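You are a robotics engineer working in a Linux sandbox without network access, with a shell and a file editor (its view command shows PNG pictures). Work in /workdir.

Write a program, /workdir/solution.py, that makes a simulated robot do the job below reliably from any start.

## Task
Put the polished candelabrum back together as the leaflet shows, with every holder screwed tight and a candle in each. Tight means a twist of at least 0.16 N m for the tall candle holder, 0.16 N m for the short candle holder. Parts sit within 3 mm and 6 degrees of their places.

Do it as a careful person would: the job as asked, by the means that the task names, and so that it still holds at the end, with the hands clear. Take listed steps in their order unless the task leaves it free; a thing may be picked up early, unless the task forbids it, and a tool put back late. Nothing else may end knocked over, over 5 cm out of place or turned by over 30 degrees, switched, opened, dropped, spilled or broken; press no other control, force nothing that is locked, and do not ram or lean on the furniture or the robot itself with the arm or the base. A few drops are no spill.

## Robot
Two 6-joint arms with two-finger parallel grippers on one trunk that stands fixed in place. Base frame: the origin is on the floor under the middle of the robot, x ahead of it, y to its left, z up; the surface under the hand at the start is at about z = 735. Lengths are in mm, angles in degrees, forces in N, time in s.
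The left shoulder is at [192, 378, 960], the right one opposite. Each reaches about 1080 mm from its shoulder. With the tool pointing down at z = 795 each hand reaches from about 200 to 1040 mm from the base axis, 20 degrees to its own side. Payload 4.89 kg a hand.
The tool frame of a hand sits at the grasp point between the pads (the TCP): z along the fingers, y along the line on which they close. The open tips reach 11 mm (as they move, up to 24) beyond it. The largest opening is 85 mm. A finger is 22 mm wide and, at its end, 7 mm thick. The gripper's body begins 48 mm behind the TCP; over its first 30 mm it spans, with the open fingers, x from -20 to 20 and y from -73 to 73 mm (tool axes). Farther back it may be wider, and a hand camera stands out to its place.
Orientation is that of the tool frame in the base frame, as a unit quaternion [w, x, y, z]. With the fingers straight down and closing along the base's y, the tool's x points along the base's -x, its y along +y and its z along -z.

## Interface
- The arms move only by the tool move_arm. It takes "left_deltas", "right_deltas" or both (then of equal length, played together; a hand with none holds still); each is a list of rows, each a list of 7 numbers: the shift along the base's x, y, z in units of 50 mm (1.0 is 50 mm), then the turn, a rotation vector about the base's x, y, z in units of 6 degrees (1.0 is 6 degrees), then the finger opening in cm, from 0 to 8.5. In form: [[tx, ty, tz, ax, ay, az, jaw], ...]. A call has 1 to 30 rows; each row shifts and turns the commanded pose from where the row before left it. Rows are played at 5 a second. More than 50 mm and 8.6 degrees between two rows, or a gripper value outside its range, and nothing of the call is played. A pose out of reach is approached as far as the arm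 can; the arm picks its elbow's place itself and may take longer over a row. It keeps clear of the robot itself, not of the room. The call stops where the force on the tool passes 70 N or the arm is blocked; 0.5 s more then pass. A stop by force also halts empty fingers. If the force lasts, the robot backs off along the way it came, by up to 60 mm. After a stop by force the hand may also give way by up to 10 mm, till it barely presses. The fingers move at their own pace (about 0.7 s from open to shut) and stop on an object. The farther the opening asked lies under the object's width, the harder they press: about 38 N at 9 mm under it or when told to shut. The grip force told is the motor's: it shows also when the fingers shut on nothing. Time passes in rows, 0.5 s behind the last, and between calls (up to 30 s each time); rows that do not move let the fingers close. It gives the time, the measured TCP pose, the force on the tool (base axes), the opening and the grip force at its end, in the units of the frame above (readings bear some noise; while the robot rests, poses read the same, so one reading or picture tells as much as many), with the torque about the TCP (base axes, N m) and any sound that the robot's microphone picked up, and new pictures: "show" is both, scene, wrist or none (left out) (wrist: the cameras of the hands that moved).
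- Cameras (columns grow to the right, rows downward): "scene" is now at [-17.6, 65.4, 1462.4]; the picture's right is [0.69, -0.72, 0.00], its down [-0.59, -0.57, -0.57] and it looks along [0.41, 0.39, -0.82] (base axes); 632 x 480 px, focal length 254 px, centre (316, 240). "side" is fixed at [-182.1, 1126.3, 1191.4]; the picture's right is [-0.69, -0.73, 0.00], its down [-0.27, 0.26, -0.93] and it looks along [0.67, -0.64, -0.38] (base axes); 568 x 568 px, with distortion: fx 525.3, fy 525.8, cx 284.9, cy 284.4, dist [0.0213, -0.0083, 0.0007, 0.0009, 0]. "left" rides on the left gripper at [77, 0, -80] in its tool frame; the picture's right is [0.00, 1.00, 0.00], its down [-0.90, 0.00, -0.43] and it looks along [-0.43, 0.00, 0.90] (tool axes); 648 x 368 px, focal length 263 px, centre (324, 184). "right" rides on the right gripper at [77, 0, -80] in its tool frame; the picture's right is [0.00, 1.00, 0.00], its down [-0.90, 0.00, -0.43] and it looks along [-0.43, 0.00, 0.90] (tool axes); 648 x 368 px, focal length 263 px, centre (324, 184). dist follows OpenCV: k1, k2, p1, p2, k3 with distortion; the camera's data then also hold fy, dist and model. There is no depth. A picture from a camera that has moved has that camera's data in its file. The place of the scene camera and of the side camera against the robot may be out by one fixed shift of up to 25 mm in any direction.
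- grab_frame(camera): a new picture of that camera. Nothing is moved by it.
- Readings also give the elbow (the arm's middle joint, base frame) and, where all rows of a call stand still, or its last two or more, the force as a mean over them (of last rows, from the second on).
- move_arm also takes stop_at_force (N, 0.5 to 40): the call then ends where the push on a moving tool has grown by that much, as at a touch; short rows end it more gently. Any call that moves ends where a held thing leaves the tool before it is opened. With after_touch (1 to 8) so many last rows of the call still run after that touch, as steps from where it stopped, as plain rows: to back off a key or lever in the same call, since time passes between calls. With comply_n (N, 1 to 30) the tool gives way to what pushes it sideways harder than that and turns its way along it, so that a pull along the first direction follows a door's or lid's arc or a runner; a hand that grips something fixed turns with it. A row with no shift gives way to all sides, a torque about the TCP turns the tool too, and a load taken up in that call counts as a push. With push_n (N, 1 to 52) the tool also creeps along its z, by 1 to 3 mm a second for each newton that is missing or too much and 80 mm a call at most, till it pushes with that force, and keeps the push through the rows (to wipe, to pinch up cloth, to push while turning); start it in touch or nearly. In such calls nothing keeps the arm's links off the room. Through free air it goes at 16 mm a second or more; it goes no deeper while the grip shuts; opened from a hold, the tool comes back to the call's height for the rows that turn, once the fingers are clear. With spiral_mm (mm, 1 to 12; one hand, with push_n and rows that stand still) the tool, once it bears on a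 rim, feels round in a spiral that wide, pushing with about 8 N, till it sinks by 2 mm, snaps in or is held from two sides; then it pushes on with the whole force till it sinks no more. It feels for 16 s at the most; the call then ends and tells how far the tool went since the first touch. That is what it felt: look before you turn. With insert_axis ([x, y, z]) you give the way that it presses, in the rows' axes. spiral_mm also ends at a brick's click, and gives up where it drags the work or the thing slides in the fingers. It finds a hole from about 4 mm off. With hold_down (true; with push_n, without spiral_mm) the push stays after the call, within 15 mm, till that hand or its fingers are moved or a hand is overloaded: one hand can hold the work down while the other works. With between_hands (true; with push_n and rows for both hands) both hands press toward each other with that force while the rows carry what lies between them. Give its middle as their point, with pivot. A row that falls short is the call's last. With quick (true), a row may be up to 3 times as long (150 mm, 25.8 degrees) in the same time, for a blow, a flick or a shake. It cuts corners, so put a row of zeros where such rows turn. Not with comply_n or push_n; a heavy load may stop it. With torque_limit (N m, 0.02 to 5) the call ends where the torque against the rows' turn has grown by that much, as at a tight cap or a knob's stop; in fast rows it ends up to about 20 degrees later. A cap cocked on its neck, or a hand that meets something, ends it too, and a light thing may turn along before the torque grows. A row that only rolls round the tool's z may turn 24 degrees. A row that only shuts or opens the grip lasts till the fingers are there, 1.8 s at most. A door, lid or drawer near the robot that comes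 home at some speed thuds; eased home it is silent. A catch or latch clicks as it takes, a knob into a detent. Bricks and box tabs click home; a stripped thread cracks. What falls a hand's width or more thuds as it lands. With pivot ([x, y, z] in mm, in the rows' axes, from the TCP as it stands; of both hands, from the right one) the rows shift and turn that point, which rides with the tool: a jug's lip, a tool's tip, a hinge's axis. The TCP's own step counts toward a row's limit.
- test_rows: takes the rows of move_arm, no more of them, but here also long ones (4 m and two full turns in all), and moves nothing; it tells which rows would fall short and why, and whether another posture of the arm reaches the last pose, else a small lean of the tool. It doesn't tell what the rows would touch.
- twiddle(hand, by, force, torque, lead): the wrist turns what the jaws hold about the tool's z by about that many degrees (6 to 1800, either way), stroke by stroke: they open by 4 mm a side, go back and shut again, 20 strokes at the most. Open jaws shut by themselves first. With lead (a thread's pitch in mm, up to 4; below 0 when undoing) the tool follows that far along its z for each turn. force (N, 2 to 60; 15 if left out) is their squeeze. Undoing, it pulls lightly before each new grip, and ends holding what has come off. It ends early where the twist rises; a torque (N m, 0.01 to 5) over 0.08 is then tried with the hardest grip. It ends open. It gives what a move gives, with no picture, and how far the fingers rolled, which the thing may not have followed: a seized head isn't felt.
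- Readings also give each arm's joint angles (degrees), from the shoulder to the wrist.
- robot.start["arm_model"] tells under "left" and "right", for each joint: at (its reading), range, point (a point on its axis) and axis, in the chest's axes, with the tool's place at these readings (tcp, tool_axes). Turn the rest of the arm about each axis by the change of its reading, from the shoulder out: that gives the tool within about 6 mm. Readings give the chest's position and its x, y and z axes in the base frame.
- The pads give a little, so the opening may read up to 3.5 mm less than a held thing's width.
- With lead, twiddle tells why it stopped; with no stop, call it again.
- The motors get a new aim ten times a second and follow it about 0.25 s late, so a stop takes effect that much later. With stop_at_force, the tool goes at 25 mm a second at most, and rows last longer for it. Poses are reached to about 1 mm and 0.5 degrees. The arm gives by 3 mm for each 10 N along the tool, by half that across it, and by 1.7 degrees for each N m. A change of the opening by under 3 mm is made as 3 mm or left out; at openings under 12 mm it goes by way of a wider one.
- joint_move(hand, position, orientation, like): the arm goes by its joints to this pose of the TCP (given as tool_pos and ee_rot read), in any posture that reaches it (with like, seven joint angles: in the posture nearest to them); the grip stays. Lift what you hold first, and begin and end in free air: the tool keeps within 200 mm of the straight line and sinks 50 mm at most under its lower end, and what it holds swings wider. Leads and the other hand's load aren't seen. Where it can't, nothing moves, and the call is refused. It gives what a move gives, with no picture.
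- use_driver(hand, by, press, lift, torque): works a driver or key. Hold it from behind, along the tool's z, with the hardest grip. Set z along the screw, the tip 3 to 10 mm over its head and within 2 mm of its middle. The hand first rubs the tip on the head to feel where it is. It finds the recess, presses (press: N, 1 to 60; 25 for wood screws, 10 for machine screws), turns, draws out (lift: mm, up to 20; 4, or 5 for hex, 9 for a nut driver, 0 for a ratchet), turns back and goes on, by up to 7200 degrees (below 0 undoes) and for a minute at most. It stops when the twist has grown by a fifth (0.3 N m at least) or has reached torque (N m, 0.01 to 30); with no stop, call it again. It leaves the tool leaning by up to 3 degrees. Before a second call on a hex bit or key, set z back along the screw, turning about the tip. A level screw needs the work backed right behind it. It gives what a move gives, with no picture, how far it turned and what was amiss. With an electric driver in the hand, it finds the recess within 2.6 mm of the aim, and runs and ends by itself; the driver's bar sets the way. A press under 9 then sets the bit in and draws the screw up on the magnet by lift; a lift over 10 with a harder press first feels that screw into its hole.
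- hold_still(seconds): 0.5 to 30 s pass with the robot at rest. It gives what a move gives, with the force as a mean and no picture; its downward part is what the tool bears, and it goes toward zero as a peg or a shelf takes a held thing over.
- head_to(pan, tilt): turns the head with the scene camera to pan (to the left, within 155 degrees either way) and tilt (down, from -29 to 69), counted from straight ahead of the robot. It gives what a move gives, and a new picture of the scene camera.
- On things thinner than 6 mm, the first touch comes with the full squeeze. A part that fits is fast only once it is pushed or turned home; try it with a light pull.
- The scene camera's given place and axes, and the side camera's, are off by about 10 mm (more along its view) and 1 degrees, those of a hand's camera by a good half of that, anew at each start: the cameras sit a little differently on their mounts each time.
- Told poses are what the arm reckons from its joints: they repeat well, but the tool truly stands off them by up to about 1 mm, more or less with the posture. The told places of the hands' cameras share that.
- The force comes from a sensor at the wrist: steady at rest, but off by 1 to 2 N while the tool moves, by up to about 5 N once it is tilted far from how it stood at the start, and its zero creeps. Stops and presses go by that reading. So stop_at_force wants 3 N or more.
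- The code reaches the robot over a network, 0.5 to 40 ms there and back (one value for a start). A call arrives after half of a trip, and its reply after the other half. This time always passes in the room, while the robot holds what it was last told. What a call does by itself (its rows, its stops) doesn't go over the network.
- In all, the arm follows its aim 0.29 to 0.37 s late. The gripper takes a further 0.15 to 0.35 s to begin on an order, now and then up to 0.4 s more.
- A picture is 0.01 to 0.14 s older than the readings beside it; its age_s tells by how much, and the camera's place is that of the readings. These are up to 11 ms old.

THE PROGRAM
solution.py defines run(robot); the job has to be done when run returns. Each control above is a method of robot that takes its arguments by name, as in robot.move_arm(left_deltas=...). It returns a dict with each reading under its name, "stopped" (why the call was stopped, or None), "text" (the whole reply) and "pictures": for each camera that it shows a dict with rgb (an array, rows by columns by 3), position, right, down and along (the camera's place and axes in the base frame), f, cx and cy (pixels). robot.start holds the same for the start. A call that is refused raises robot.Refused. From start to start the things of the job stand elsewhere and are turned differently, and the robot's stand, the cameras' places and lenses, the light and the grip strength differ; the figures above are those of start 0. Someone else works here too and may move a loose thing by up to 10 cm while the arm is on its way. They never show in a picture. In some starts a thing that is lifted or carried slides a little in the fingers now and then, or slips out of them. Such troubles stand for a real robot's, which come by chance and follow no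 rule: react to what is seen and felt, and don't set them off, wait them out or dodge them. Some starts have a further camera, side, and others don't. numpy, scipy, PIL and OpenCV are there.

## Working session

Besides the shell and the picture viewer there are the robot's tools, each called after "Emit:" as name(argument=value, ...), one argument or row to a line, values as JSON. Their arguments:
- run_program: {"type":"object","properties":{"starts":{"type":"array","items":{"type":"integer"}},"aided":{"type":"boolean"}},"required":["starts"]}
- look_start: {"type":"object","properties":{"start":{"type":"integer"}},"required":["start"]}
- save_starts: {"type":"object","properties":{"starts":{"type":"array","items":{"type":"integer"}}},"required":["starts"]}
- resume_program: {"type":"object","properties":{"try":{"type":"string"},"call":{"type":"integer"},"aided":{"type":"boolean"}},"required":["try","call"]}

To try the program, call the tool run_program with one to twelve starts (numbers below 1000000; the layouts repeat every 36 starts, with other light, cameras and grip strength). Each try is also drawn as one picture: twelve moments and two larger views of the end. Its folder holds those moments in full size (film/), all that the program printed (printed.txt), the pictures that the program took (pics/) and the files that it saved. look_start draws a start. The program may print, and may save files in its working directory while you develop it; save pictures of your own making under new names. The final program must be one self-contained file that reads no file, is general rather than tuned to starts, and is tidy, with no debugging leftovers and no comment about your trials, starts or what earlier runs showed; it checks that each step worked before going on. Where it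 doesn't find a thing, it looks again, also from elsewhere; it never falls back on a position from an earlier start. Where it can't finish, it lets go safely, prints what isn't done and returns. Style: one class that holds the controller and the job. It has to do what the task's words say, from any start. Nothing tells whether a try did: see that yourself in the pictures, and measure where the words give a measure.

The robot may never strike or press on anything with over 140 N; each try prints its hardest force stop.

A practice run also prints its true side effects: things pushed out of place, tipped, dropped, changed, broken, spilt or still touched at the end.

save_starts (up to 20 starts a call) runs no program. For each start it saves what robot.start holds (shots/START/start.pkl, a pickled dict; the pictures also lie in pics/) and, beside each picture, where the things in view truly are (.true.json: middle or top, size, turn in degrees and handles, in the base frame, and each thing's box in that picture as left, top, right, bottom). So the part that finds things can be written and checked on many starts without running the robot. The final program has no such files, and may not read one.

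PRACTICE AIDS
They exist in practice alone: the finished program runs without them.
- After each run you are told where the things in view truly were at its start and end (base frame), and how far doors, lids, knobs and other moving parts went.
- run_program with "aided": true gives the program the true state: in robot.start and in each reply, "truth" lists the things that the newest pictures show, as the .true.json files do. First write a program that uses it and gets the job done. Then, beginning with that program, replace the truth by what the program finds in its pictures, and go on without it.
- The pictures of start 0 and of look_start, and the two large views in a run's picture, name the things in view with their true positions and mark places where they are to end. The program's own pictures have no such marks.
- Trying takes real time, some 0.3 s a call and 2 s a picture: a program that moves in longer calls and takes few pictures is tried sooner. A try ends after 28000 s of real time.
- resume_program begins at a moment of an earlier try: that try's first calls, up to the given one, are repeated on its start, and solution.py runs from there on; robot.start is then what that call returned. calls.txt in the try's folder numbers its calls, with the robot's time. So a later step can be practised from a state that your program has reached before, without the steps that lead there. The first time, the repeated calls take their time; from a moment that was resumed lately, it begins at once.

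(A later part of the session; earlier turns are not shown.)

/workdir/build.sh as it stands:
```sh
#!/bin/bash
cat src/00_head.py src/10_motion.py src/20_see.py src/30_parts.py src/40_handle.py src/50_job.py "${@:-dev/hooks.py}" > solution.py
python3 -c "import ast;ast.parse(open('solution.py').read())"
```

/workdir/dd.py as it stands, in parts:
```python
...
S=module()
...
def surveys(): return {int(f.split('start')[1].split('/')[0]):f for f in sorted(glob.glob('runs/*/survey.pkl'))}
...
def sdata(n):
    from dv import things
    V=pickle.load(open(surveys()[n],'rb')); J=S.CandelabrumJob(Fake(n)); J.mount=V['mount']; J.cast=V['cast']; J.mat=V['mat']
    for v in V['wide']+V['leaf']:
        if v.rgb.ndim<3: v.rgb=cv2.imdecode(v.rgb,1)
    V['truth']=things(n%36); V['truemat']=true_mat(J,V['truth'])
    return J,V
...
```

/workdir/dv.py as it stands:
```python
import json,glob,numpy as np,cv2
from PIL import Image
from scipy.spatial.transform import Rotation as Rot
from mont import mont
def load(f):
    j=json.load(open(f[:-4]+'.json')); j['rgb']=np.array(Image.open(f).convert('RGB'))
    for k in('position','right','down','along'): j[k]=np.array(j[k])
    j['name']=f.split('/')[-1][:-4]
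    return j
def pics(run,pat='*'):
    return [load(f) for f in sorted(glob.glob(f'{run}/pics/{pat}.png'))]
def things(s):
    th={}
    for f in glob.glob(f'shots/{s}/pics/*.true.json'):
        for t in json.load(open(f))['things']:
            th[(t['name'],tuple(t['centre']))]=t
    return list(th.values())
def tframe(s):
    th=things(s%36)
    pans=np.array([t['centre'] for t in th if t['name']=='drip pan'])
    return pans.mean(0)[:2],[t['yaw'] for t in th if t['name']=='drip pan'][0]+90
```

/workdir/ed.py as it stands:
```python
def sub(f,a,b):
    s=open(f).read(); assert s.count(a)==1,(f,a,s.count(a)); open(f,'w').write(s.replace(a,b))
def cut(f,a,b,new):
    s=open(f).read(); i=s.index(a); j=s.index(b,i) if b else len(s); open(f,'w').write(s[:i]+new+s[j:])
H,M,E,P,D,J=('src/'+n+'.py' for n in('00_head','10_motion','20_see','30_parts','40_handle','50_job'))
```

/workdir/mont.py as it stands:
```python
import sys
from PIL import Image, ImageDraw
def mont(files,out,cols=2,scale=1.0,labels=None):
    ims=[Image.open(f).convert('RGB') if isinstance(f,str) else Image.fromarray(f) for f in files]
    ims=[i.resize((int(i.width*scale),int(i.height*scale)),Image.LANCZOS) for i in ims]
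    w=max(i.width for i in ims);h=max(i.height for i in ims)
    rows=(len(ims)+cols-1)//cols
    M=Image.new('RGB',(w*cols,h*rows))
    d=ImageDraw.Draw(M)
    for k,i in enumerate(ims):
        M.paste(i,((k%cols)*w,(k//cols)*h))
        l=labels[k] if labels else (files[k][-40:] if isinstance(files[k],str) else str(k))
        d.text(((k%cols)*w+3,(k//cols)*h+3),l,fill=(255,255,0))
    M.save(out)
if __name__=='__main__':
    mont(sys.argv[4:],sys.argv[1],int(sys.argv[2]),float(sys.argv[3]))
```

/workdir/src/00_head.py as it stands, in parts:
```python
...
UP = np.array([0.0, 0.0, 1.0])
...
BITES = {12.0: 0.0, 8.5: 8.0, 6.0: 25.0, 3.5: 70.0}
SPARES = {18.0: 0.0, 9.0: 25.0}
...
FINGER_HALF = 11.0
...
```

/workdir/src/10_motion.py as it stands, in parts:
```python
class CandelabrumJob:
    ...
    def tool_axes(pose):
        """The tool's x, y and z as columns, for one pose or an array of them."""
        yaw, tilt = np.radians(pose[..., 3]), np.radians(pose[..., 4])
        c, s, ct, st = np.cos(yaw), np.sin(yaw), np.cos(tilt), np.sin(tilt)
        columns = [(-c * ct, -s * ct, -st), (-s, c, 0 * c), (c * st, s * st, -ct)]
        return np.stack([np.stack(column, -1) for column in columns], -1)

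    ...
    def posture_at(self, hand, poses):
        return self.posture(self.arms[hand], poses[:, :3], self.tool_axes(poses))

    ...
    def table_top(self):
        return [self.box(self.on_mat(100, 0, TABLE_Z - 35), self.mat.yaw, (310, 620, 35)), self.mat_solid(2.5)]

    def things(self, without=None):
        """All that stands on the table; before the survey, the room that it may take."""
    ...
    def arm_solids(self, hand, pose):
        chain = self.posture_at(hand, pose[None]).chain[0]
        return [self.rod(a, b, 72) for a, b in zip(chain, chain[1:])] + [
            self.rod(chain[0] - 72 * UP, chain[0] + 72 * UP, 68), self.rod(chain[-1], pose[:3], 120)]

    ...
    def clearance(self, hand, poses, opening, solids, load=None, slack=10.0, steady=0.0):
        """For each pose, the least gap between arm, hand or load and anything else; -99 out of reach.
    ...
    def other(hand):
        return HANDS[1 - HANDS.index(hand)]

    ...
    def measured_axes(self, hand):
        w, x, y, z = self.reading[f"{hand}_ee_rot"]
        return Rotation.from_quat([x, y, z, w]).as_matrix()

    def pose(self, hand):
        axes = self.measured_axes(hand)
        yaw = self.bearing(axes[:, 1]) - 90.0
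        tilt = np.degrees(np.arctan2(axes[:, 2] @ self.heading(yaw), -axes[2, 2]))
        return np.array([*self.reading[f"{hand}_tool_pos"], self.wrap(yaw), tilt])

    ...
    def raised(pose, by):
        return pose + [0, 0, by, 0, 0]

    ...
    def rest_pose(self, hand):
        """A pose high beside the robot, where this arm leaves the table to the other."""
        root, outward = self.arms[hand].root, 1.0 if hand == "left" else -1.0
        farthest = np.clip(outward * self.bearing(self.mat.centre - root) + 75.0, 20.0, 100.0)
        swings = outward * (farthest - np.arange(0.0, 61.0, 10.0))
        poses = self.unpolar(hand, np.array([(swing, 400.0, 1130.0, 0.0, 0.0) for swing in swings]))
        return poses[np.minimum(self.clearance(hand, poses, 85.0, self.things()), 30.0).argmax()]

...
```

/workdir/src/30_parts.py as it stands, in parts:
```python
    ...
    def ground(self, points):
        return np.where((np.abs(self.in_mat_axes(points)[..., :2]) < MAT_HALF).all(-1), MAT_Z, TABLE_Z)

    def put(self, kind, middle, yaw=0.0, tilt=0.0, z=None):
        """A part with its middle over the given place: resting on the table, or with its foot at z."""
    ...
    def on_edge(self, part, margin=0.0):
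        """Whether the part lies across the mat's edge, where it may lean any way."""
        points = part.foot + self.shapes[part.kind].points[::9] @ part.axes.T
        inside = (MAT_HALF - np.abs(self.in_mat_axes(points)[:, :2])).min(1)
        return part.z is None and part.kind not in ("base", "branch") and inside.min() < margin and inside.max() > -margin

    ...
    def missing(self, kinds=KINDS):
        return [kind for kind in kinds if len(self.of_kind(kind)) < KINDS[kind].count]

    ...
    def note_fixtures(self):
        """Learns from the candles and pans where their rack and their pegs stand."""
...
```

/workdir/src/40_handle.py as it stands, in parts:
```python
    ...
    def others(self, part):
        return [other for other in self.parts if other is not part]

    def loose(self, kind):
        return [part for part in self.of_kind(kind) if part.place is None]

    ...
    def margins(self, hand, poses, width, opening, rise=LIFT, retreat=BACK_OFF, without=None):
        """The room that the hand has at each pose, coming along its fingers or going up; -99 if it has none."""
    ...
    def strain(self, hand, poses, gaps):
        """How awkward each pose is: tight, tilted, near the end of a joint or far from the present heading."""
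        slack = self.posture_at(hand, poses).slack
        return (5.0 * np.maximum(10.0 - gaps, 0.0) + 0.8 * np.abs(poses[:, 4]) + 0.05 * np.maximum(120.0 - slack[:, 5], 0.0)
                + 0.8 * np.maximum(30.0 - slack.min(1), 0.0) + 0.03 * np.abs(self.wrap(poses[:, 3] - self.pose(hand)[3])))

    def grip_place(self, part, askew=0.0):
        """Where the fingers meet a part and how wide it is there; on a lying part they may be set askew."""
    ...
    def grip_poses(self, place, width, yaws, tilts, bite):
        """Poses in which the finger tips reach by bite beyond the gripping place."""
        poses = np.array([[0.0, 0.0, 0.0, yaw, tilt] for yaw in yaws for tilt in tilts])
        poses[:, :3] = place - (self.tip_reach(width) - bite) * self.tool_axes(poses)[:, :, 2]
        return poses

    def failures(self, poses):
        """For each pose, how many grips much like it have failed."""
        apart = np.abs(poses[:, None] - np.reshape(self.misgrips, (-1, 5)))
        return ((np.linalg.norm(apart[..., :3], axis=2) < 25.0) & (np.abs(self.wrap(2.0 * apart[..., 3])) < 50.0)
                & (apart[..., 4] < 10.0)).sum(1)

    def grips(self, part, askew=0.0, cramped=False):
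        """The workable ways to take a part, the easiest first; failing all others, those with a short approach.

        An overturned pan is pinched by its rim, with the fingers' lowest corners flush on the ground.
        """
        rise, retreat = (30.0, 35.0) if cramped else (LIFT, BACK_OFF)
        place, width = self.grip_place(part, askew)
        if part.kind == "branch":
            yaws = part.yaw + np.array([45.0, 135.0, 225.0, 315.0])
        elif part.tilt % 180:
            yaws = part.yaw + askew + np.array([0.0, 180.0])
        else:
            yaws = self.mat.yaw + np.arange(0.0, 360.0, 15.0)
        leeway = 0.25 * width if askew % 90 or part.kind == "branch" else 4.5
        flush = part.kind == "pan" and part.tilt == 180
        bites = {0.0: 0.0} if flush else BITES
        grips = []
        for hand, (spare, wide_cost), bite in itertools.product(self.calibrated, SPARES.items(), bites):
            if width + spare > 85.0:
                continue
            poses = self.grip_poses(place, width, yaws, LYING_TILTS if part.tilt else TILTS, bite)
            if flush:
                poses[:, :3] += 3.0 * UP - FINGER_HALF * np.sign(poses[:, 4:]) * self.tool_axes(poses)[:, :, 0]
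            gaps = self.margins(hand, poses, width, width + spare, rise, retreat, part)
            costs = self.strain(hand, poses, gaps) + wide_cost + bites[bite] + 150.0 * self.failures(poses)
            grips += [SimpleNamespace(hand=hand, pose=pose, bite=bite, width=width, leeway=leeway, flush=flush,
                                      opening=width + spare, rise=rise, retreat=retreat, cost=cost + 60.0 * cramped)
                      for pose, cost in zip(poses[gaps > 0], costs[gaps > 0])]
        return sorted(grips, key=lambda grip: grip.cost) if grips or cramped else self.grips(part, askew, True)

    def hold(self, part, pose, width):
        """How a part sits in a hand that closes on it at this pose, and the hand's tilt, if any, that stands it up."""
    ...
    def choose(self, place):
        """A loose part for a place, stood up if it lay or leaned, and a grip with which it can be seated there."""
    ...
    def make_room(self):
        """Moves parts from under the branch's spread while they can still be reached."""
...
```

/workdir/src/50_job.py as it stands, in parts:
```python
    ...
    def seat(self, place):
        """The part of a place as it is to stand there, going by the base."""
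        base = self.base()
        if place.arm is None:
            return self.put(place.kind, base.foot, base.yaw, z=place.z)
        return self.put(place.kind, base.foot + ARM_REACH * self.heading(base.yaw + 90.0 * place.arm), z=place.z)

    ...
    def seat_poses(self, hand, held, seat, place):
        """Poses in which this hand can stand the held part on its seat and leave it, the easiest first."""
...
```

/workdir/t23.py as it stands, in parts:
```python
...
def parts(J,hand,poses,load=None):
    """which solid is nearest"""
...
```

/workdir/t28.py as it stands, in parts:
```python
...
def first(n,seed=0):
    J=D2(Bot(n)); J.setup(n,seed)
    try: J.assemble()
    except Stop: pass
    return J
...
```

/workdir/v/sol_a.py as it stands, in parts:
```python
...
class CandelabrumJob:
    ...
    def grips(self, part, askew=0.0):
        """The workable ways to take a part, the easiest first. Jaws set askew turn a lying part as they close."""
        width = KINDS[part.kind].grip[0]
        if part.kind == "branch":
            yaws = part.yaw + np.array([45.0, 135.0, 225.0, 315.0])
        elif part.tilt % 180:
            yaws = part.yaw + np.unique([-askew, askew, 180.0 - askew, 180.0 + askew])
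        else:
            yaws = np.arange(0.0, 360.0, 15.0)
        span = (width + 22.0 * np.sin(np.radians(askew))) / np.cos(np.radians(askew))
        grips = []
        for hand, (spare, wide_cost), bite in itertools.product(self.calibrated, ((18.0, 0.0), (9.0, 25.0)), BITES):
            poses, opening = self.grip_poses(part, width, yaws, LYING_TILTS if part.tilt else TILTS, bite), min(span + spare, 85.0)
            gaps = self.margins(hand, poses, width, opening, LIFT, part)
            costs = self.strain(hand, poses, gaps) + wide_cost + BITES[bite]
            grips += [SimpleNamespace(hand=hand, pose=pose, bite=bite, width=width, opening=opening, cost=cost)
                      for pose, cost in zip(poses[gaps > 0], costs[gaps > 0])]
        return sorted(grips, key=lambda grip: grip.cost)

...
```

```bash
cd /workdir; cat dd.py; cat > t70.py <<'E'
from dd import *
import pickle,itertools
from types import SimpleNamespace
def fromstate(f):
    st=pickle.load(open(f,'rb'))
    class R: start=st['reading']; Refused=Exception
    J=S.CandelabrumJob(R()); vars(J).update(st)
    for p in J.parts:
        if p.place: p.place=next(q for q in S.PLACES if (q.kind,q.arm)==(p.place.kind,p.place.arm))
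    J.note=lambda *a:None
    return J
if __name__=='__main__':
    J=fromstate('runs/047_start3002/state82.pkl')
    p=J.loose('collar')[0]; print(p.middle,p.yaw,p.tilt)
    for hand in S.HANDS: print(hand,'rest',J.rest_pose(hand))
    for askew in S.ASKEW:
        print('askew',askew,len(J.grips(p,askew)))
    place,width=J.grip_place(p)
    for hand in S.HANDS:
        poses=J.grip_poses(place,width,np.arange(0,360,15.),S.LYING_TILTS,6.)
        post=J.posture_at(hand,poses)
        o=J.other(hand)
        g0=J.clearance(hand,poses,width+9,[])
        g1=J.clearance(hand,poses,width+9,J.table_top())
        g2=J.clearance(hand,poses,width+9,J.things(p))
        g3=J.clearance(hand,poses,width+9,J.arm_solids(o,J.rest_pose(o)))
        m=J.margins(hand,poses,width,width+9,30,35,p)
        for i in np.flatnonzero(g0>-25): print(hand,poses[i,3:],'self %.0f table %.0f things %.0f other %.0f margin %.0f'%(g0[i],g1[i],g2[i],g3[i],m[i]))
E
python3 t70.py
```

```text
import pickle,glob,time,numpy as np,cv2,importlib.util,sys,os
from types import SimpleNamespace
from mont import mont
np.set_printoptions(precision=2,suppress=True,linewidth=200)
def module(path='solution.py'):
    sp=importlib.util.spec_from_file_location('sol',path); m=importlib.util.module_from_spec(sp); sp.loader.exec_module(m); return m
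S=module()
class Fake:
    Refused=KeyboardInterrupt
    def __init__(s,n): s.start=pickle.load(open(f'shots/{n%36}/start.pkl','rb'))
    def grab_frame(s,camera): return s.start
def runs(): return {int(f.split('start')[1].split('/')[0]):f for f in sorted(glob.glob('runs/*/data.pkl'))}
def data(n):
    V=pickle.load(open(runs()[n],'rb')); J=S.CandelabrumJob(Fake(n)); J.mount=V['mount']
    def un(v):
        if isinstance(v,SimpleNamespace) and hasattr(v,'rgb'):
            if v.rgb.ndim<3: v.rgb=cv2.imdecode(v.rgb,1)
            v.maps={}
            if v.camera in J.mount: J.aim(v,J.mount[v.camera])
        elif isinstance(v,(list,tuple)): [un(a) for a in v]
    un(list(V.values()))
    pans=[t for t in V['truth'] if t['name']=='drip pan']; a=pans[0]['yaw']+90
    cs=[t['centre'] for t in V['truth'] if 'ivory' in t['name']]
    c=(np.mean([t['centre'] for t in pans],0)+J.spin(a)@[72.5,227.5,0]+np.mean(cs,0)+J.spin(a)@[-100,220,0])/2*[1,1,0]
    J.mat=V['truemat']=SimpleNamespace(centre=c,yaw=a)
    V['all']=V.get('calright',[])+V.get('calleft',[])+V['survey']+[v for t,v in V['close']]
    V['all']+=V.get('leaf',[])
    for h in S.HANDS: J.balance(V['cal'+h])
    J.balance([V['scene']])
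    V['wide']=V['calright']+V['calleft']+V['survey']+V.get('leaf',[])
    return J,V
KN={'fluted column':'column','round collar':'collar','candelabrum branch':'branch','drip pan':'pan','ivory candle':'candle','tall candle holder':'tall holder','short candle holder':'short holder'}
def draw(J,v,parts,crop=None,zoom=1):
    im=v.rgb.copy()
    if zoom!=1: im=cv2.resize(im,None,fx=zoom,fy=zoom,interpolation=cv2.INTER_CUBIC)
    for p in parts:
        m=J.cover(p,v)
        if zoom!=1: m=(cv2.resize(m*255,None,fx=zoom,fy=zoom)>127).astype(np.uint8)
        cv2.drawContours(im,cv2.findContours(m,cv2.RETR_EXTERNAL,cv2.CHAIN_APPROX_NONE)[0],-1,(0,255,0),1)
    if crop is not None:
        u,w=(J.project(v,crop[0])*zoom).astype(int); r=crop[1]*zoom
        im=cv2.copyMakeBorder(im,r,r,r,r,0); u=np.clip(u,0,im.shape[1]-2*r); w=np.clip(w,0,im.shape[0]-2*r); im=im[w:w+2*r,u:u+2*r]
    return np.ascontiguousarray(im[::-1,::-1] if v.camera!='scene' else im)

def surveys(): return {int(f.split('start')[1].split('/')[0]):f for f in sorted(glob.glob('runs/*/survey.pkl'))}
def true_mat(J,truth):
    pans=[t for t in truth if t['name']=='drip pan']; a=pans[0]['yaw']+90
    cs=[t['centre'] for t in truth if 'ivory' in t['name']]
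    c=(np.mean([t['centre'] for t in pans],0)+J.spin(a)@[72.5,227.5,0]+np.mean(cs,0)+J.spin(a)@[-100,220,0])/2*[1,1,0]
    return SimpleNamespace(centre=c,yaw=a)
def sdata(n):
    from dv import things
    V=pickle.load(open(surveys()[n],'rb')); J=S.CandelabrumJob(Fake(n)); J.mount=V['mount']; J.cast=V['cast']; J.mat=V['mat']
    for v in V['wide']+V['leaf']:
        if v.rgb.ndim<3: v.rgb=cv2.imdecode(v.rgb,1)
    V['truth']=things(n%36); V['truemat']=true_mat(J,V['truth'])
    return J,V
def state(n,call=None):
    from pp import rundir
    fs=sorted(glob.glob(rundir(n)+'/state*.pkl'),key=lambda f:int(f.split('state')[-1][:-4])); f=fs[0] if call is None else rundir(n)+f'/state{call}.pkl'
    J=S.CandelabrumJob(Fake(0)); vars(J).update(pickle.load(open(f,'rb'))); J.note=lambda *a:print(*a)
    for p in J.parts:
        if p.place: p.place=next(q for q in S.PLACES if (q.kind,q.arm)==(p.place.kind,p.place.arm))
    return J
S.CandelabrumJob.note=lambda s,*a:None
def view_of(J,run,i,opening=45.0):
    from pp import rundir,files
    from dv import load
    f=files(rundir(run))[i]; d=load(f); cam=d['name'].split('_')[1]
    l,_,r=np.linalg.svd(np.stack([d['right'],d['down'],d['along']],1)); ax=l@r
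    v=SimpleNamespace(camera=cam,rgb=d['rgb'],focal=float(d['f']),middle=np.array([d['cx'],d['cy']])-0.5,told_at=d['position'],told_axes=ax,maps={},opening=opening)
    v.tool=ax@S.CAMERA_AXES.T; v.tcp=v.told_at-v.tool@S.CAMERA_AT
    return J.aim(v,J.mount[cam])
def show(J,scenes,parts,P,r=50,z=3,out='v/a.png'):
    def crop(im,v):
        u,w=J.project(v,P).astype(int); im=cv2.copyMakeBorder(im,r,r,r,r,0); u=np.clip(u,0,im.shape[1]-2*r); w=np.clip(w,0,im.shape[0]-2*r)
        return cv2.resize(im[w:w+2*r,u:u+2*r],None,fx=z,fy=z,interpolation=cv2.INTER_NEAREST)[::-1,::-1].copy()
    ims=[draw(J,v,[p],(P,r),z) for p in parts for v,e in scenes]+[crop(np.dstack([(127+127*e).astype(np.uint8)]*3),v) for v,e in scenes]
    if out: mont(ims,out,min(len(ims),6),1)
    return ims
[276.35 431.43 749.25] 162.34526250000002 25.124575000000004
left rest [ 135.43  812.72 1130.     79.13    0.  ]
right rest [ 435.88 -556.91 1130.    -20.      0.  ]
askew 0.0 0
askew 90.0 0
askew 20.0 0
askew -20.0 0
askew 70.0 0
askew -70.0 0
askew 45.0 0
askew -45.0 0
left [  0. -30.] self 60 table 2 things 8 other 60 margin -99
left [  0. -45.] self 60 table -1 things -26 other 60 margin -99
left [  0. -53.] self 60 table -2 things -37 other 60 margin -99
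left [  0. -60.] self 60 table -3 things -42 other 60 margin -99
left [ 15. -30.] self 60 table -3 things 7 other 60 margin -99
left [ 15. -45.] self 60 table -3 things -23 other 60 margin -99
left [ 15. -53.] self 60 table -2 things -32 other 60 margin -99
left [ 15. -60.] self 60 table -3 things -38 other 60 margin -99
left [ 30. -30.] self 60 table -3 things 14 other 60 margin -99
left [ 30. -45.] self 60 table -4 things 2 other 60 margin -99
left [ 30. -53.] self 60 table -5 things -4 other 60 margin -99
left [ 30. -60.] self 60 table -5 things -17 other 60 margin -99
left [ 45. -30.] self 60 table -3 things 33 other 60 margin -99
left [ 45. -45.] self 60 table -4 things 16 other 60 margin -99
left [ 45. -53.] self 60 table -5 things 9 other 60 margin -99
left [ 45. -60.] self 60 table -5 things -4 other 60 margin -99
left [ 60. -30.] self 60 table -3 things 31 other 60 margin -99
left [ 60. -45.] self 60 table -4 things 21 other 60 margin -99
left [ 60. -53.] self 60 table -5 things 19 other 60 margin -99
left [ 60. -60.] self 60 table -5 things 9 other 60 margin -99
left [ 75. -45.] self 60 table -4 things 35 other 60 margin -99
left [ 75. -53.] self 60 table -5 things 30 other 60 margin -99
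left [ 75. -60.] self 60 table -5 things 24 other 60 margin -99
left [ 90. -45.] self 44 table -4 things 41 other 44 margin -99
left [ 90. -53.] self 53 table -5 things 39 other 53 margin -99
left [ 90. -60.] self 53 table -5 things 34 other 53 margin -99
left [105.  45.] self 59 table -4 things -7 other 59 margin -99
left [105. -60.] self 34 table -5 things 34 other 34 margin -99
left [120.  38.] self 60 table -4 things 11 other 60 margin -99
left [120.  45.] self 60 table -4 things -3 other 60 margin -99
left [135.  30.] self 60 table -3 things 31 other 60 margin -99
left [135.  38.] self 60 table -4 things 24 other 60 margin -99
left [135.  45.] self 60 table -4 things 20 other 60 margin -99
left [150.  30.] self 60 table -3 things 34 other 60 margin -99
left [150.  38.] self 60 table -4 things 22 other 60 margin -99
left [150.  45.] self 60 table -4 things 8 other 60 margin -99
left [165.  30.] self 60 table -3 things 1 other 60 margin -99
left [165.  38.] self 60 table -4 things -1 other 60 margin -99
left [165.  45.] self 60 table -3 things -13 other 60 margin -99
left [180.  30.] self 60 table 2 things -24 other 60 margin -99
left [180.  38.] self 60 table 0 things -25 other 60 margin -99
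left [180.  45.] self 60 table -1 things -27 other 60 margin -99
left [270. -60.] self 53 table -5 things 12 other 53 margin -99
left [285. -45.] self 59 table -4 things 30 other 59 margin -99
left [285. -53.] self 60 table -5 things 15 other 60 margin -99
left [285. -60.] self 60 table -5 things 6 other 60 margin -99
left [300. -45.] self 60 table -4 things 30 other 60 margin -99
left [300. -53.] self 60 table -5 things 15 other 60 margin -99
left [300. -60.] self 60 table -5 things 6 other 60 margin -99
left [315. -30.] self 60 table -3 things 31 other 60 margin -99
left [315. -45.] self 60 table -4 things 20 other 60 margin -99
left [315. -53.] self 60 table -5 things 17 other 60 margin -99
left [315. -60.] self 60 table -5 things 14 other 60 margin -99
left [330. -30.] self 60 table -3 things 30 other 60 margin -99
left [330. -45.] self 60 table -4 things 16 other 60 margin -99
left [330. -53.] self 60 table -5 things 9 other 60 margin -99
left [330. -60.] self 60 table -5 things -4 other 60 margin -99
left [345. -30.] self 60 table -3 things 12 other 60 margin -99
left [345. -45.] self 60 table -3 things -1 other 60 margin -99
left [345. -53.] self 60 table -2 things -8 other 60 margin -99
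left [345. -60.] self 60 table -3 things -20 other 60 margin -99
right [0. 0.] self 38 table 2 things 38 other -56 margin -99
right [ 0. 15.] self 11 table 4 things 11 other -95 margin -99
right [  0. -15.] self 60 table 1 things 38 other -23 margin -99
right [15.  0.] self 39 table 1 things 39 other -56 margin -99
right [15. 15.] self 12 table 2 things 12 other -100 margin -99
right [ 15. -15.] self 60 table -1 things 38 other -22 margin -99
right [30.  0.] self 46 table 1 things 46 other -56 margin -99
right [30. 15.] self 25 table 1 things 25 other -89 margin -99
right [30. 30.] self -9 table -9 things -9 other -64 margin -99
right [30. 38.] self -22 table -22 things -22 other -51 margin -99
right [45.  0.] self 60 table 1 things 58 other -56 margin -99
right [45. 15.] self 41 table -1 things 41 other -73 margin -99
right [45. 30.] self 14 table -3 things 14 other -44 margin -99
right [45. 38.] self 8 table -4 things 8 other -31 margin -99
right [45. 45.] self 5 table -4 things 5 other -17 margin -99
right [60.  0.] self 60 table 1 things 54 other -56 margin -99
right [60. 15.] self 58 table -1 things 58 other -56 margin -99
right [60. 30.] self 39 table -3 things 39 other -28 margin -99
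right [60. 38.] self 35 table -4 things 35 other -14 margin -99
right [60. 45.] self 7 table -4 things 7 other -1 margin -99
right [75.  0.] self 60 table 1 things 52 other -56 margin -99
right [75. 15.] self 57 table -1 things 54 other -40 margin -99
right [75. 30.] self 49 table -3 things 49 other -15 margin -99
right [75. 38.] self 44 table -4 things 44 other -6 margin -99
right [75. 45.] self 28 table -4 things 28 other 0 margin -99
right [90.  0.] self 60 table 1 things 51 other -56 margin -99
right [90. 15.] self 60 table -1 things 50 other -26 margin -99
right [90. 30.] self 59 table -3 things 36 other -10 margin -99
right [90. 38.] self 56 table -4 things 20 other -4 margin -99
right [90. 45.] self 55 table -4 things 9 other 6 margin -99
right [105.   0.] self 60 table 1 things 51 other -56 margin -99
right [105.  15.] self 60 table -1 things 47 other -18 margin -99
right [105.  30.] self 60 table -3 things 29 other -8 margin -99
right [105.  38.] self 60 table -4 things 9 other 3 margin -99
right [105.  45.] self 60 table -4 things -7 other 15 margin -99
right [120.   0.] self 60 table 1 things 54 other -56 margin -99
right [120.  15.] self 60 table -1 things 45 other -12 margin -99
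right [120.  30.] self 60 table -3 things 30 other -4 margin -99
right [120.  38.] self 60 table -4 things 11 other 10 margin -99
right [120.  45.] self 60 table -4 things -3 other 24 margin -99
right [135.   0.] self 60 table 1 things 58 other -56 margin -99
right [135.  15.] self 60 table -1 things 48 other -12 margin -99
right [135. -15.] self 13 table -1 things 13 other -101 margin -99
right [135.  30.] self 60 table -3 things 31 other 1 margin -99
right [135.  38.] self 60 table -4 things 24 other 17 margin -99
right [135.  45.] self 60 table -4 things 20 other 32 margin -99
right [150.   0.] self 60 table 1 things 57 other -56 margin -99
right [150.  15.] self 60 table -1 things 38 other -12 margin -99
right [150. -15.] self 8 table 1 things 8 other -101 margin -99
right [150.  30.] self 60 table -3 things 34 other 6 margin -99
right [150.  38.] self 60 table -4 things 22 other 23 margin -99
right [150.  45.] self 60 table -4 things 8 other 38 margin -99
right [165.   0.] self 60 table 1 things 44 other -56 margin -99
right [165.  15.] self 60 table -1 things 15 other -12 margin -99
right [165. -15.] self 9 table 2 things 9 other -98 margin -99
right [165.  30.] self 60 table -3 things 1 other 11 margin -99
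right [165.  38.] self 60 table -4 things -1 other 28 margin -99
right [165.  45.] self 60 table -3 things -13 other 43 margin -99
right [180.   0.] self 60 table 2 things 39 other -56 margin -99
right [180.  15.] self 60 table 1 things 3 other -12 margin -99
right [180. -15.] self 12 table 4 things 12 other -95 margin -99
right [195.   0.] self 60 table 1 things 39 other -56 margin -99
right [195.  15.] self 60 table -1 things 4 other -12 margin -99
right [195. -15.] self 19 table 2 things 19 other -100 margin -99
right [210.   0.] self 60 table 1 things 46 other -56 margin -99
right [210. -15.] self 31 table 1 things 31 other -89 margin -99
right [210. -30.] self -9 table -9 things -9 other -64 margin -99
right [225.   0.] self 60 table 1 things 58 other -56 margin -99
right [225. -15.] self 46 table -1 things 46 other -73 margin -99
right [225. -30.] self 22 table -3 things 22 other -44 margin -99
right [225. -45.] self 8 table -4 things 8 other -26 margin -99
right [270.   0.] self 60 table 1 things 51 other -56 margin -99
right [270. -15.] self 60 table -1 things 50 other -26 margin -99
right [270. -30.] self 59 table -3 things 46 other -23 margin -99
right [270. -45.] self 55 table -4 things 33 other -15 margin -99
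right [270. -53.] self 51 table -5 things 17 other -4 margin -99
right [270. -60.] self 52 table -5 things -8 other 8 margin -99
right [285.   0.] self 60 table 1 things 51 other -56 margin -99
right [285. -15.] self 60 table -1 things 47 other -21 margin -99
right [285. -30.] self 60 table -3 things 41 other -26 margin -99
right [285. -45.] self 60 table -4 things 30 other -8 margin -99
right [285. -53.] self 60 table -5 things 15 other 6 margin -99
right [285. -60.] self 60 table -5 things -11 other 20 margin -99
right [300.   0.] self 60 table 1 things 54 other -56 margin -99
right [300. -15.] self 60 table -1 things 45 other -21 margin -99
right [300. -30.] self 60 table -3 things 36 other -27 margin -99
right [300. -45.] self 60 table -4 things 30 other -1 margin -99
right [300. -53.] self 60 table -5 things 15 other 15 margin -99
right [300. -60.] self 60 table -5 things 4 other 30 margin -99
right [315.   0.] self 60 table 1 things 58 other -56 margin -99
right [315.  15.] self 13 table -1 things 13 other -101 margin -99
right [315. -15.] self 60 table -1 things 48 other -21 margin -99
right [315. -30.] self 60 table -3 things 31 other -28 margin -99
right [315. -45.] self 60 table -4 things 20 other 4 margin -99
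right [315. -53.] self 60 table -5 things 17 other 22 margin -99
right [315. -60.] self 60 table -5 things 12 other 38 margin -99
right [330.   0.] self 51 table 1 things 51 other -56 margin -99
right [330.  15.] self 8 table 1 things 8 other -101 margin -99
right [330. -15.] self 60 table -1 things 46 other -22 margin -99
right [330. -30.] self 60 table -3 things 30 other -27 margin -99
right [330. -45.] self 60 table -4 things 16 other 9 margin -99
right [330. -53.] self 60 table -5 things 9 other 28 margin -99
right [330. -60.] self 60 table -5 things -4 other 44 margin -99
right [345.   0.] self 40 table 1 things 40 other -56 margin -99
right [345.  15.] self 9 table 2 things 9 other -98 margin -99
right [345. -15.] self 60 table -1 things 38 other -23 margin -99
right [345. -30.] self 60 table -3 things 12 other -25 margin -99
right [345. -45.] self 60 table -3 things -1 other 12 margin -99
right [345. -53.] self 60 table -2 things -8 other 32 margin -99
right [345. -60.] self 60 table -3 things -20 other 48 margin -99
```

```bash
cd /workdir; cat > t71.py <<'E'
from t70 import *
J=fromstate('runs/047_start3002/state82.pkl')
p=J.loose('collar')[0]
for askew in (0.,20.):
  place,width=J.grip_place(p,askew); print('place',place,width)
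  for hand in S.HANDS:
    o=J.other(hand); things=J.things(p)+J.arm_solids(o,J.rest_pose(o))
    for bite in (6.,3.5):
        poses=J.grip_poses(place,width,p.yaw+askew+np.array([0,180.]),S.LYING_TILTS+(-22.,-26.,-34.,22.,26.),bite)
        back=np.zeros_like(poses); back[:,:3]=-J.tool_axes(poses)[:,:,2]
        G=np.array([J.clearance(hand,poses,j,J.table_top()) for j in(width,width+9)]+[J.clearance(hand,s,j,things) for s,j in((poses,width+9),(poses+17*back,width+9),(poses+35*back,width+9),(J.raised(poses,15),width),(J.raised(poses,30),width))]).T
        sl=J.posture_at(hand,poses).slack
        for i in np.flatnonzero(G[:,2]>-10): print(askew,hand,bite,poses[i,3:].round(),G[i].round(1),sl[i].round())
E
python3 t71.py
```

```text
place [276.35 431.43 749.25] 34.3
0.0 left 6.0 [162.  30.] [-3.7 -2.7  6.4  5.8 11.5  6.6 11.4] [152. 102.  16. 140.  58.  27.]
0.0 left 6.0 [162.  38.] [-3.  -3.6  5.1  6.4  9.3  5.7  5.7] [154.  97.  22. 149.  55.  22.]
0.0 left 6.0 [162.  45.] [-2.  -4.1 -8.1  1.9  5.5  3.4  5.7] [157.  92.  26. 156.  54.  18.]
0.0 left 6.0 [162.  22.] [-2.8 -1.8  9.5 13.6 21.5 14.8 23. ] [148. 100.  11. 132.  61.  33.]
0.0 left 6.0 [162.  26.] [-3.3 -2.3  7.4  8.4 16.1  9.6 16.8] [150. 103.  14. 136.  59.  30.]
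0.0 left 6.0 [342. -30.] [-3.7 -2.7 14.3 14.6 18.6 19.5 27.5] [152. 102.  16. 140.  58. 143.]
0.0 left 6.0 [342. -45.] [-2.  -4.1  3.1 -1.6 -2.9  3.1  4.7] [157.  92.  26. 156.  54. 152.]
0.0 left 6.0 [342. -53.] [ -2.8  -3.   -3.5  -3.1 -11.7   0.4   0.4] [158.  87.  31. 164.  52. 156.]
0.0 left 6.0 [342. -22.] [-2.8 -1.8 26.4 29.8 28.4 33.6 38. ] [148. 100.  11. 132.  61. 137.]
0.0 left 6.0 [342. -26.] [-3.3 -2.3 19.9 22.  22.9 26.4 33.3] [150. 103.  14. 136.  59. 140.]
0.0 left 6.0 [342. -34.] [-3.6 -3.2 10.   7.7 11.8 13.2 20.6] [153.  99.  19. 145.  57. 145.]
0.0 left 3.5 [162.  30.] [-1.6 -0.6  6.2  6.1 12.8  6.7 12.4] [152. 102.  17. 141.  58.  27.]
0.0 left 3.5 [162.  38.] [-2.5 -1.6  5.7  6.6  9.8  5.7  5.7] [155.  97.  22. 149.  55.  22.]
0.0 left 3.5 [162.  45.] [-3.2 -2.4 -6.9  3.7  4.8  5.   5.8] [157.  92.  27. 157.  54.  18.]
0.0 left 3.5 [162.  22.] [-0.5  0.5  9.6 14.6 21.4 15.8 24.2] [148. 100.  11. 133.  61.  33.]
0.0 left 3.5 [162.  26.] [-1.  -0.   7.2  9.2 17.5 10.2 17.8] [150. 102.  14. 137.  59.  30.]
0.0 left 3.5 [342. -30.] [-1.6 -0.6 13.9 15.1 18.  19.8 28.1] [152. 102.  17. 141.  58. 143.]
0.0 left 3.5 [342. -45.] [-3.2 -2.4  2.2 -2.  -2.4  2.2  4.5] [157.  92.  27. 157.  54. 152.]
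0.0 left 3.5 [342. -53.] [ -2.6  -3.2  -3.2  -3.3 -12.7  -0.4  -0.4] [158.  87.  32. 165.  52. 156.]
0.0 left 3.5 [342. -22.] [-0.5  0.5 26.7 30.6 27.9 34.1 37.3] [148. 100.  11. 133.  61. 137.]
0.0 left 3.5 [342. -26.] [-1.  -0.  19.9 22.5 22.3 26.8 32.5] [150. 102.  14. 137.  59. 140.]
0.0 left 3.5 [342. -34.] [-2.  -1.1  9.2  8.  12.9 13.2 21. ] [153. 100.  19. 145.  57. 145.]
0.0 right 6.0 [162.  30.] [-3.7 -2.7  6.4  5.8 11.5  6.5  6.5] [111.  42.  36. 166.  46.  69.]
0.0 right 6.0 [162.  38.] [-3.  -3.6  5.1  6.4  9.3  5.7  5.7] [113.  41.  35. 162.  39.  65.]
0.0 right 6.0 [162.  45.] [-2.  -4.1 -8.1  1.9  5.5  3.4  5.7] [115.  39.  32. 157.  33.  61.]
0.0 right 6.0 [162.  22.] [ -2.8  -1.8  -5.5  -4.5   2.2 -10.9 -10.9] [109.  44.  37. 169.  53.  72.]
0.0 right 6.0 [162.  26.] [-3.3 -2.3  1.9  5.3 13.2 -2.2 -2.2] [110.  43.  37. 168.  50.  71.]
0.0 right 6.0 [342. -45.] [-2.  -4.1  3.1 -1.6 -2.9  3.1  4.7] [115.  39.  32. 157.  33. 109.]
0.0 right 6.0 [342. -53.] [ -2.8  -3.   -3.5  -3.1 -11.7   0.4   0.4] [116.  35.  28. 150.  26. 114.]
0.0 right 3.5 [162.  30.] [-1.6 -0.6  6.2  6.1 12.8  6.7  7.7] [112.  43.  36. 166.  46.  69.]
0.0 right 3.5 [162.  38.] [-2.5 -1.6  5.7  6.6  9.8  5.7  5.7] [113.  41.  35. 162.  39.  65.]
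0.0 right 3.5 [162.  45.] [-3.2 -2.4 -6.9  3.7  4.8  5.   5.8] [115.  39.  32. 157.  33.  61.]
0.0 right 3.5 [162.  22.] [-0.5  0.5 -6.2 -3.6  3.2 -9.9 -9.9] [109.  44.  37. 169.  53.  72.]
0.0 right 3.5 [162.  26.] [-1.  -0.   1.8  6.4 14.3 -1.1 -1.1] [111.  43.  37. 167.  50.  71.]
0.0 right 3.5 [342. -45.] [-3.2 -2.4  2.2 -2.  -2.4  2.2  4.5] [115.  39.  32. 157.  33. 109.]
0.0 right 3.5 [342. -53.] [ -2.6  -3.2  -3.2  -3.3 -12.7  -0.4  -0.4] [116.  35.  28. 150.  26. 114.]
place [276.35 431.43 749.25] 34.10299201549966
20.0 left 6.0 [362. -30.] [ 0.6  0.8  9.   7.5  6.5 14.9 23.3] [144. 102.  18. 145.  64. 155.]
20.0 left 6.0 [362. -22.] [ 0.5 -0.1 24.4 26.8 22.8 31.6 35.8] [142. 100.  12. 136.  66. 151.]
20.0 left 6.0 [362. -26.] [ 1.   0.3 16.4 17.  14.3 23.2 29.5] [143. 102.  15. 141.  65. 153.]
20.0 left 6.0 [362. -34.] [ 0.   0.9  1.6 -1.6 -0.8  6.8 14.9] [145. 100.  20. 149.  63. 156.]
20.0 left 3.5 [362. -30.] [ 0.3  0.1  8.4  7.6  5.2 15.  22.5] [145. 103.  18. 146.  64. 155.]
20.0 left 3.5 [362. -22.] [ 0.1  0.7 24.5 27.4 21.9 32.1 34.8] [142.  99.  12. 137.  66. 151.]
20.0 left 3.5 [362. -26.] [ 0.1  0.3 16.1 17.5 13.3 23.4 28.4] [143. 102.  15. 141.  65. 153.]
20.0 left 3.5 [362. -34.] [ 0.7  0.1  0.8 -1.8 -2.1  6.7 15.1] [146. 100.  21. 150.  63. 156.]
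```

```bash
cd /workdir; cat > t72.py <<'E'
from dv import things
import sys
for n in range(36):
    print(n,[(t['name'].split()[0][:4],[round(c) for c in t['centre']],t['tilt']) for t in things(n) if t['name'] in('round collar','fluted column','tall candle holder')])
E
python3 t72.py | sed -n '13,18p'; ls -d runs/*_start* | awk -F'start' '{ if ($2%36==14) print }'; grep -h "inspect collar" $(ls -d runs/*_start* | awk -F'start' '{ if ($2%36==14) print $0"/log.txt"}') 2>/dev/null | cut -c1-150
```

```text
12 [('flut', [638, 44, 764], 0), ('roun', [720, 71, 753], 0), ('tall', [1023, -132, 749], 81)]
13 [('flut', [747, -86, 764], 0), ('roun', [622, -9, 753], 0), ('tall', [618, 293, 752], 93)]
14 [('flut', [487, 320, 772], 0), ('roun', [276, 432, 748], 22), ('tall', [660, 330, 749], 81)]
15 [('flut', [726, -196, 772], 0), ('roun', [671, -360, 745], 0), ('tall', [568, 131, 747], 71)]
16 [('flut', [788, -76, 772], 0), ('roun', [567, 68, 753], 0), ('tall', [811, -230, 749], 82)]
17 [('flut', [496, 534, 772], 0), ('roun', [547, 399, 753], 0), ('tall', [602, 386, 749], 82)]
runs/016_start14
runs/027_start14
runs/037_start1094
runs/047_start3002
[175 #76 p29] inspect collar [-175.  -16.  749.] t 13 y 172 d [-0.6 -0.   0. ] g 400 563 m 0.68 err [ 0.1 -0.9  0.7] t22
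[208 #93 p32] inspect collar [-13. 346. 753.] t 0 y 0 d [-0.2 -1.4  0. ] g 323 519 m 0.56 err [ 0.4 -1.2  0. ] t0
[159 #74 p29] inspect collar [-173.  -17.  749.] t 23 y 161 d [0.  0.  0.1] g 435 672 m 0.72 err [ 0.8 -1.   1.3] t22
[191 #91 p32] inspect collar [-13. 345. 753.] t 0 y 0 d [-0.2 -2.4  0. ] g 351 539 m 0.61 err [-0.5 -0.2  0. ] t0
[178 #82 p29] inspect collar [-173.  -17.  749.] t 25 y 162 d [-0.6  0.4  0. ] g 488 744 m 0.8 err [ 0.4 -0.6  1.2] t22
[187 #86 p31] inspect collar [-172.  -17.  749.] t 25 y 162 d [ 0.7  0.  -0. ] g 490 752 m 0.81 err [ 1.1 -0.6  1.2] t22
[197 #90 p33] inspect collar [-172.  -17.  749.] t 25 y 166 d [0. 0. 0.] g 468 731 m 0.77 err [ 1.1 -0.6  1.2] t22
[208 #94 p35] inspect collar [-172.  -17.  749.] t 25 y 166 d [0. 0. 0.] g 466 720 m 0.77 err [ 1.1 -0.6  1.2] t22
[219 #98 p37] inspect collar [-173.  -17.  749.] t 22 y 166 d [-0.6  0.   0.2] g 460 714 m 0.76 err [ 0.5 -0.6  1.4] t22
[229 #102 p39] inspect collar [-172.  -17.  749.] t 24 y 157 d [ 0.1  0.  -0.1] g 490 746 m 0.8 err [ 0.6 -0.6  1.3] t22
```

```bash
cd /workdir; cat t42.py; python3 - <<'E'
from ed import *
sub(D,'''        """The workable ways to take a part, the easiest first; failing all others, those with a short approach.

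        An overturned pan is pinched by its rim, with the fingers' lowest corners flush on the ground.
        """''','''        """The workable ways to take a part, the easiest first.

        Failing all others, the approach is short and tilted fingers may meet the part with their lower side.
        An overturned pan is pinched by its rim, with the fingers' lowest corners flush on the ground.
        """''')
sub(D,'''        bites = {0.0: 0.0} if flush else BITES
''','''        bites, asides = ({0.0: 0.0}, (FINGER_HALF,)) if flush else (BITES, ASIDES if cramped else (0.0,))
''')
sub(D,'''        for hand, (spare, wide_cost), bite in itertools.product(self.calibrated, SPARES.items(), bites):''',
'''        for hand, (spare, wide_cost), bite, aside in itertools.product(self.calibrated, SPARES.items(), bites, asides):''')
sub(D,'''            if flush:
                poses[:, :3] += 3.0 * UP - FINGER_HALF * np.sign(poses[:, 4:]) * self.tool_axes(poses)[:, :, 0]
''','''            poses[:, :3] += 3.0 * flush * UP - aside * np.sign(poses[:, 4:]) * self.tool_axes(poses)[:, :, 0]
''')
sub(D,'''cost=cost + 60.0 * cramped)''','''cost=cost + (60.0 + 3.0 * aside) * cramped)''')
sub(H,'''ASKEW = ''','''ASIDES = (0.0, 4.0, 7.0)
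ASKEW = ''')
E
./build.sh; grep -n "def grips" -A34 src/40_handle.py
```

```text
"""replay the first close look at each small part in saved runs"""
from dd import *
import re
pat=re.compile(r'\[\d+ #\d+ p(\d+)\] inspect (column|collar|tall holder|short holder) \[\s*(\S+)\s+(\S+)\s+(\S+?)\s*\] t (\S+) y (\S+) d \[(.*?)\] g (\S+) (\S+) m (\S+) (.*)')
only=sys.argv[1].split(',')
for d in sys.argv[2:]:
    V=pickle.load(open(d+'/survey.pkl','rb')); n=int(d.split('start')[1]); J=S.CandelabrumJob(Fake(n)); J.mount=V['mount']; J.cast=V['cast']; J.mat=V['mat']; J.leaflet=V['leaflet']
    J.parts=list(V['parts']); J.note_fixtures(); seen=[]
    for m in pat.finditer(open(d+'/log.txt').read()):
        i,kind=int(m[1]),m[2]; P=J.on_mat(*map(float,m.group(3,4,5))); old=P-np.array(m[8].split(),float)
        if not any(o in kind for o in only) or any(np.linalg.norm(P-q)<20 for q in seen): continue
        seen.append(P)
        others=[p for p in V['parts'] if np.linalg.norm((p.middle-P)[:2])>25]
        try: views=[view_of(J,d,k,55.0) for k in (i-1,i)]
        except Exception as e: continue
        sc=J.scenes(views,kind,others); kinds=S.SMALL_KINDS if kind=='column' else S.SMALL_KINDS[1:] if kind=='collar' else S.SMALL_KINDS[1:3]
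        t=time.time(); f=J.identify(kinds,old,sc); t=time.time()-t
        print(d[5:],kind[:6],J.in_mat_axes(P)[:2].round(),f'was t{m[6]} g{m[9]} {m[10]} m{m[11]} {m[12]} ->',f and f"{f.kind[:6]} t{f.tilt:.0f} d{(f.middle-P).round(1)} g{f.gain:.0f} {f.merit:.0f} m{f.match:.2f} {'' if J.plausible(f) else 'IMPLAUSIBLE'}{'' if f.kind==kind else 'KIND'} {t:.1f}s",flush=True)
122:    def grips(self, part, askew=0.0, cramped=False):
123-        """The workable ways to take a part, the easiest first.
124-
125-        Failing all others, the approach is short and tilted fingers may meet the part with their lower side.
126-        An overturned pan is pinched by its rim, with the fingers' lowest corners flush on the ground.
127-        """
128-        rise, retreat = (30.0, 35.0) if cramped else (LIFT, BACK_OFF)
129-        place, width = self.grip_place(part, askew)
130-        if part.kind == "branch":
131-            yaws = part.yaw + np.array([45.0, 135.0, 225.0, 315.0])
132-        elif part.tilt % 180:
133-            yaws = part.yaw + askew + np.array([0.0, 180.0])
134-        else:
135-            yaws = self.mat.yaw + np.arange(0.0, 360.0, 15.0)
136-        leeway = 0.25 * width if askew % 90 or part.kind == "branch" else 4.5
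137-        flush = part.kind == "pan" and part.tilt == 180
138-        bites, asides = ({0.0: 0.0}, (FINGER_HALF,)) if flush else (BITES, ASIDES if cramped else (0.0,))
139-        grips = []
140-        for hand, (spare, wide_cost), bite, aside in itertools.product(self.calibrated, SPARES.items(), bites, asides):
141-            if width + spare > 85.0:
142-                continue
143-            poses = self.grip_poses(place, width, yaws, LYING_TILTS if part.tilt else TILTS, bite)
144-            poses[:, :3] += 3.0 * flush * UP - aside * np.sign(poses[:, 4:]) * self.tool_axes(poses)[:, :, 0]
145-            gaps = self.margins(hand, poses, width, width + spare, rise, retreat, part)
146-            costs = self.strain(hand, poses, gaps) + wide_cost + bites[bite] + 150.0 * self.failures(poses)
147-            grips += [SimpleNamespace(hand=hand, pose=pose, bite=bite, width=width, leeway=leeway, flush=flush,
148-                                      opening=width + spare, rise=rise, retreat=retreat, cost=cost + (60.0 + 3.0 * aside) * cramped)
149-                      for pose, cost in zip(poses[gaps > 0], costs[gaps > 0])]
150-        return sorted(grips, key=lambda grip: grip.cost) if grips or cramped else self.grips(part, askew, True)
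151-
152-    def hold(self, part, pose, width):
153-        """How a part sits in a hand that closes on it at this pose, and the hand's tilt, if any, that stands it up."""
154-        axes, height = self.tool_axes(pose), KINDS[part.kind].grip[1]
155-        if abs(part.axes[:, 2] @ axes[:, 1]) > 0.2:
156-            own_axes, foot, upright = axes.T @ part.axes, (part.foot - pose[:3]) @ axes, None
```

```bash
cd /workdir; python3 - <<'E'
from ed import *
sub(D,'''            costs = self.strain(hand, poses, gaps) + wide_cost + bites[bite] + 150.0 * self.failures(poses)
''','''            costs = (self.strain(hand, poses, gaps) + wide_cost + bites[bite] + 150.0 * self.failures(poses)
                     + (60.0 + 3.0 * aside) * cramped)
''')
sub(D,'''cost=cost + (60.0 + 3.0 * aside) * cramped)''','''cost=cost)''')
E
./build.sh; cat > t73.py <<'E'
"""planning only, under small errors of what is seen: can every part be taken and seated?"""
from dd import *
import sys
from scipy.spatial.transform import Rotation
def sim(n,seed,routes=False):
    J,V=sdata(n); rng=np.random.default_rng(seed); log=[]
    J.leaflet=V.get('leaflet'); J.calibrated=list(S.HANDS)
    if seed: J.mat=SimpleNamespace(centre=J.mat.centre+[*rng.normal(0,1.2,2),0],yaw=J.mat.yaw+rng.normal(0,0.2))
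    J.parts=list(V['parts']); J.note_fixtures()
    def at(hand,pose):
        J.reading[f'{hand}_tool_pos']=list(pose[:3]); x,y,z,w=Rotation.from_matrix(J.tool_axes(np.array(pose))).as_quat(); J.reading[f'{hand}_ee_rot']=[w,x,y,z]
    for h in S.HANDS: at(h,J.rest_pose(h))
    def inspect(p):
        e=J.on_edge(p) and p.tilt%180; k=1.0 if seed else 0.0
        q=J.put(p.kind,p.middle+k*rng.normal(0,0.6,3),p.yaw+k*(rng.normal(0,8 if p.kind=='collar' else 2.5) if p.tilt%180 else 0),p.tilt+k*(rng.normal(0,4) if e else 0),p.z)
        q.sure=True; J.parts=J.others(p)+[q]; return q
    def pick(p,g):
        J.held[g.hand]=J.hold(p,g.pose,g.width); J.parts=J.others(p); J.last=f'{p.kind[:5]}t{p.tilt:.0f}:{g.hand[0]}{g.pose[4]:.0f}b{g.bite:.0f}c{g.cost:.0f}'
        if g.cost>130: log.append(J.last)
        return True
    def set_down(h,pose,p): J.held[h]=None; J.parts.append(p); return True
    J.inspect=inspect; J.pick=pick; J.set_down=set_down; J.search=lambda:None
    if J.missing(): return f'missing {J.missing()}'
    for place in S.PLACES:
        try:
            if place.kind=='branch': J.make_room()
            p,g=J.choose(place); pick(p,g); seat=J.seat(place)
            assert len(J.seat_poses(g.hand,J.held[g.hand],seat,place)[0]),'no seat'
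        except (RuntimeError,AssertionError) as e: return f'FAIL {place.kind} {e} '+' '.join(log)
        J.held[g.hand]=None; seat.place=place; J.parts.append(seat)
    return 'ok '+' '.join(log)
if __name__=='__main__':
    best={}
    for n,f in sorted(surveys().items(),key=lambda a:a[1]):
        if n<10000: best[n%36]=n
    Ls=[int(a) for a in sys.argv[2].split(',')] if ',' in sys.argv[2] else range(int(sys.argv[2]),36,2)
    for L in Ls:
        for seed in eval(sys.argv[1]):
            t=time.time(); print(L,best[L],seed,sim(best[L],seed),f'{time.time()-t:.0f}s',flush=True)
E
OMP_NUM_THREADS=1 python3 t73.py 'range(6)' 14,14 | head -6
```

```text
14 3002 0 ok collat24:r38b6c144 shortt87:l30b4c137 75s
14 3002 1 ok collat25:l-30b6c144 shortt87:l30b4c137 76s
14 3002 2 ok collat28:l-30b4c190 82s
14 3002 3 ok  88s
14 3002 4 ok collat25:l-30b4c189 shortt87:l30b4c139 77s
14 3002 5 ok  74sTraceback (most recent call last):
  File "/workdir/t73.py", line 39, in <module>
    t=time.time(); print(L,best[L],seed,sim(best[L],seed),f'{time.time()-t:.0f}s',flush=True)
                   ~~~~~^^^^^^^^^^^^^^^^^^^^^^^^^^^^^^^^^^^^^^^^^^^^^^^^^^^^^^^^^^^^^^^^^^^^^
BrokenPipeError: [Errno 32] Broken pipe
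Exception ignored on flushing sys.stdout:
BrokenPipeError: [Errno 32] Broken pipe
```

```bash
cd /workdir; cp solution.py v/sol_t73.py; export OMP_NUM_THREADS=1 OPENBLAS_NUM_THREADS=1; (python3 t73.py 'range(1,4)' 0 > v/t73_0.txt 2>&1 & python3 t73.py 'range(1,4)' 1 > v/t73_1.txt 2>&1; wait); cat v/t73_0.txt v/t73_1.txt | grep -v 'ok  '
```

```text
Still running in the background as job /tmp/bash_jobs.1000/c7df8d0ee09e (pid 13013).
```

```bash
cd /workdir; sleep 570; cat v/t73_0.txt v/t73_1.txt | wc -l; cat v/t73_0.txt v/t73_1.txt | grep -v 'ok  '
```

```text
40
0 720 1 ok shortt87:l-45b6c136 68s
2 722 1 ok tall t82:l-53b4c163 99s
2 722 2 ok tall t82:r45b4c150 110s
2 722 3 ok tall t82:r45b4c148 103s
```

```bash
sleep 575
```

```text
(no output)
```

```bash
sleep 575
```

```text
(no output)
```

```bash
sleep 575
```

```text
(no output)
```

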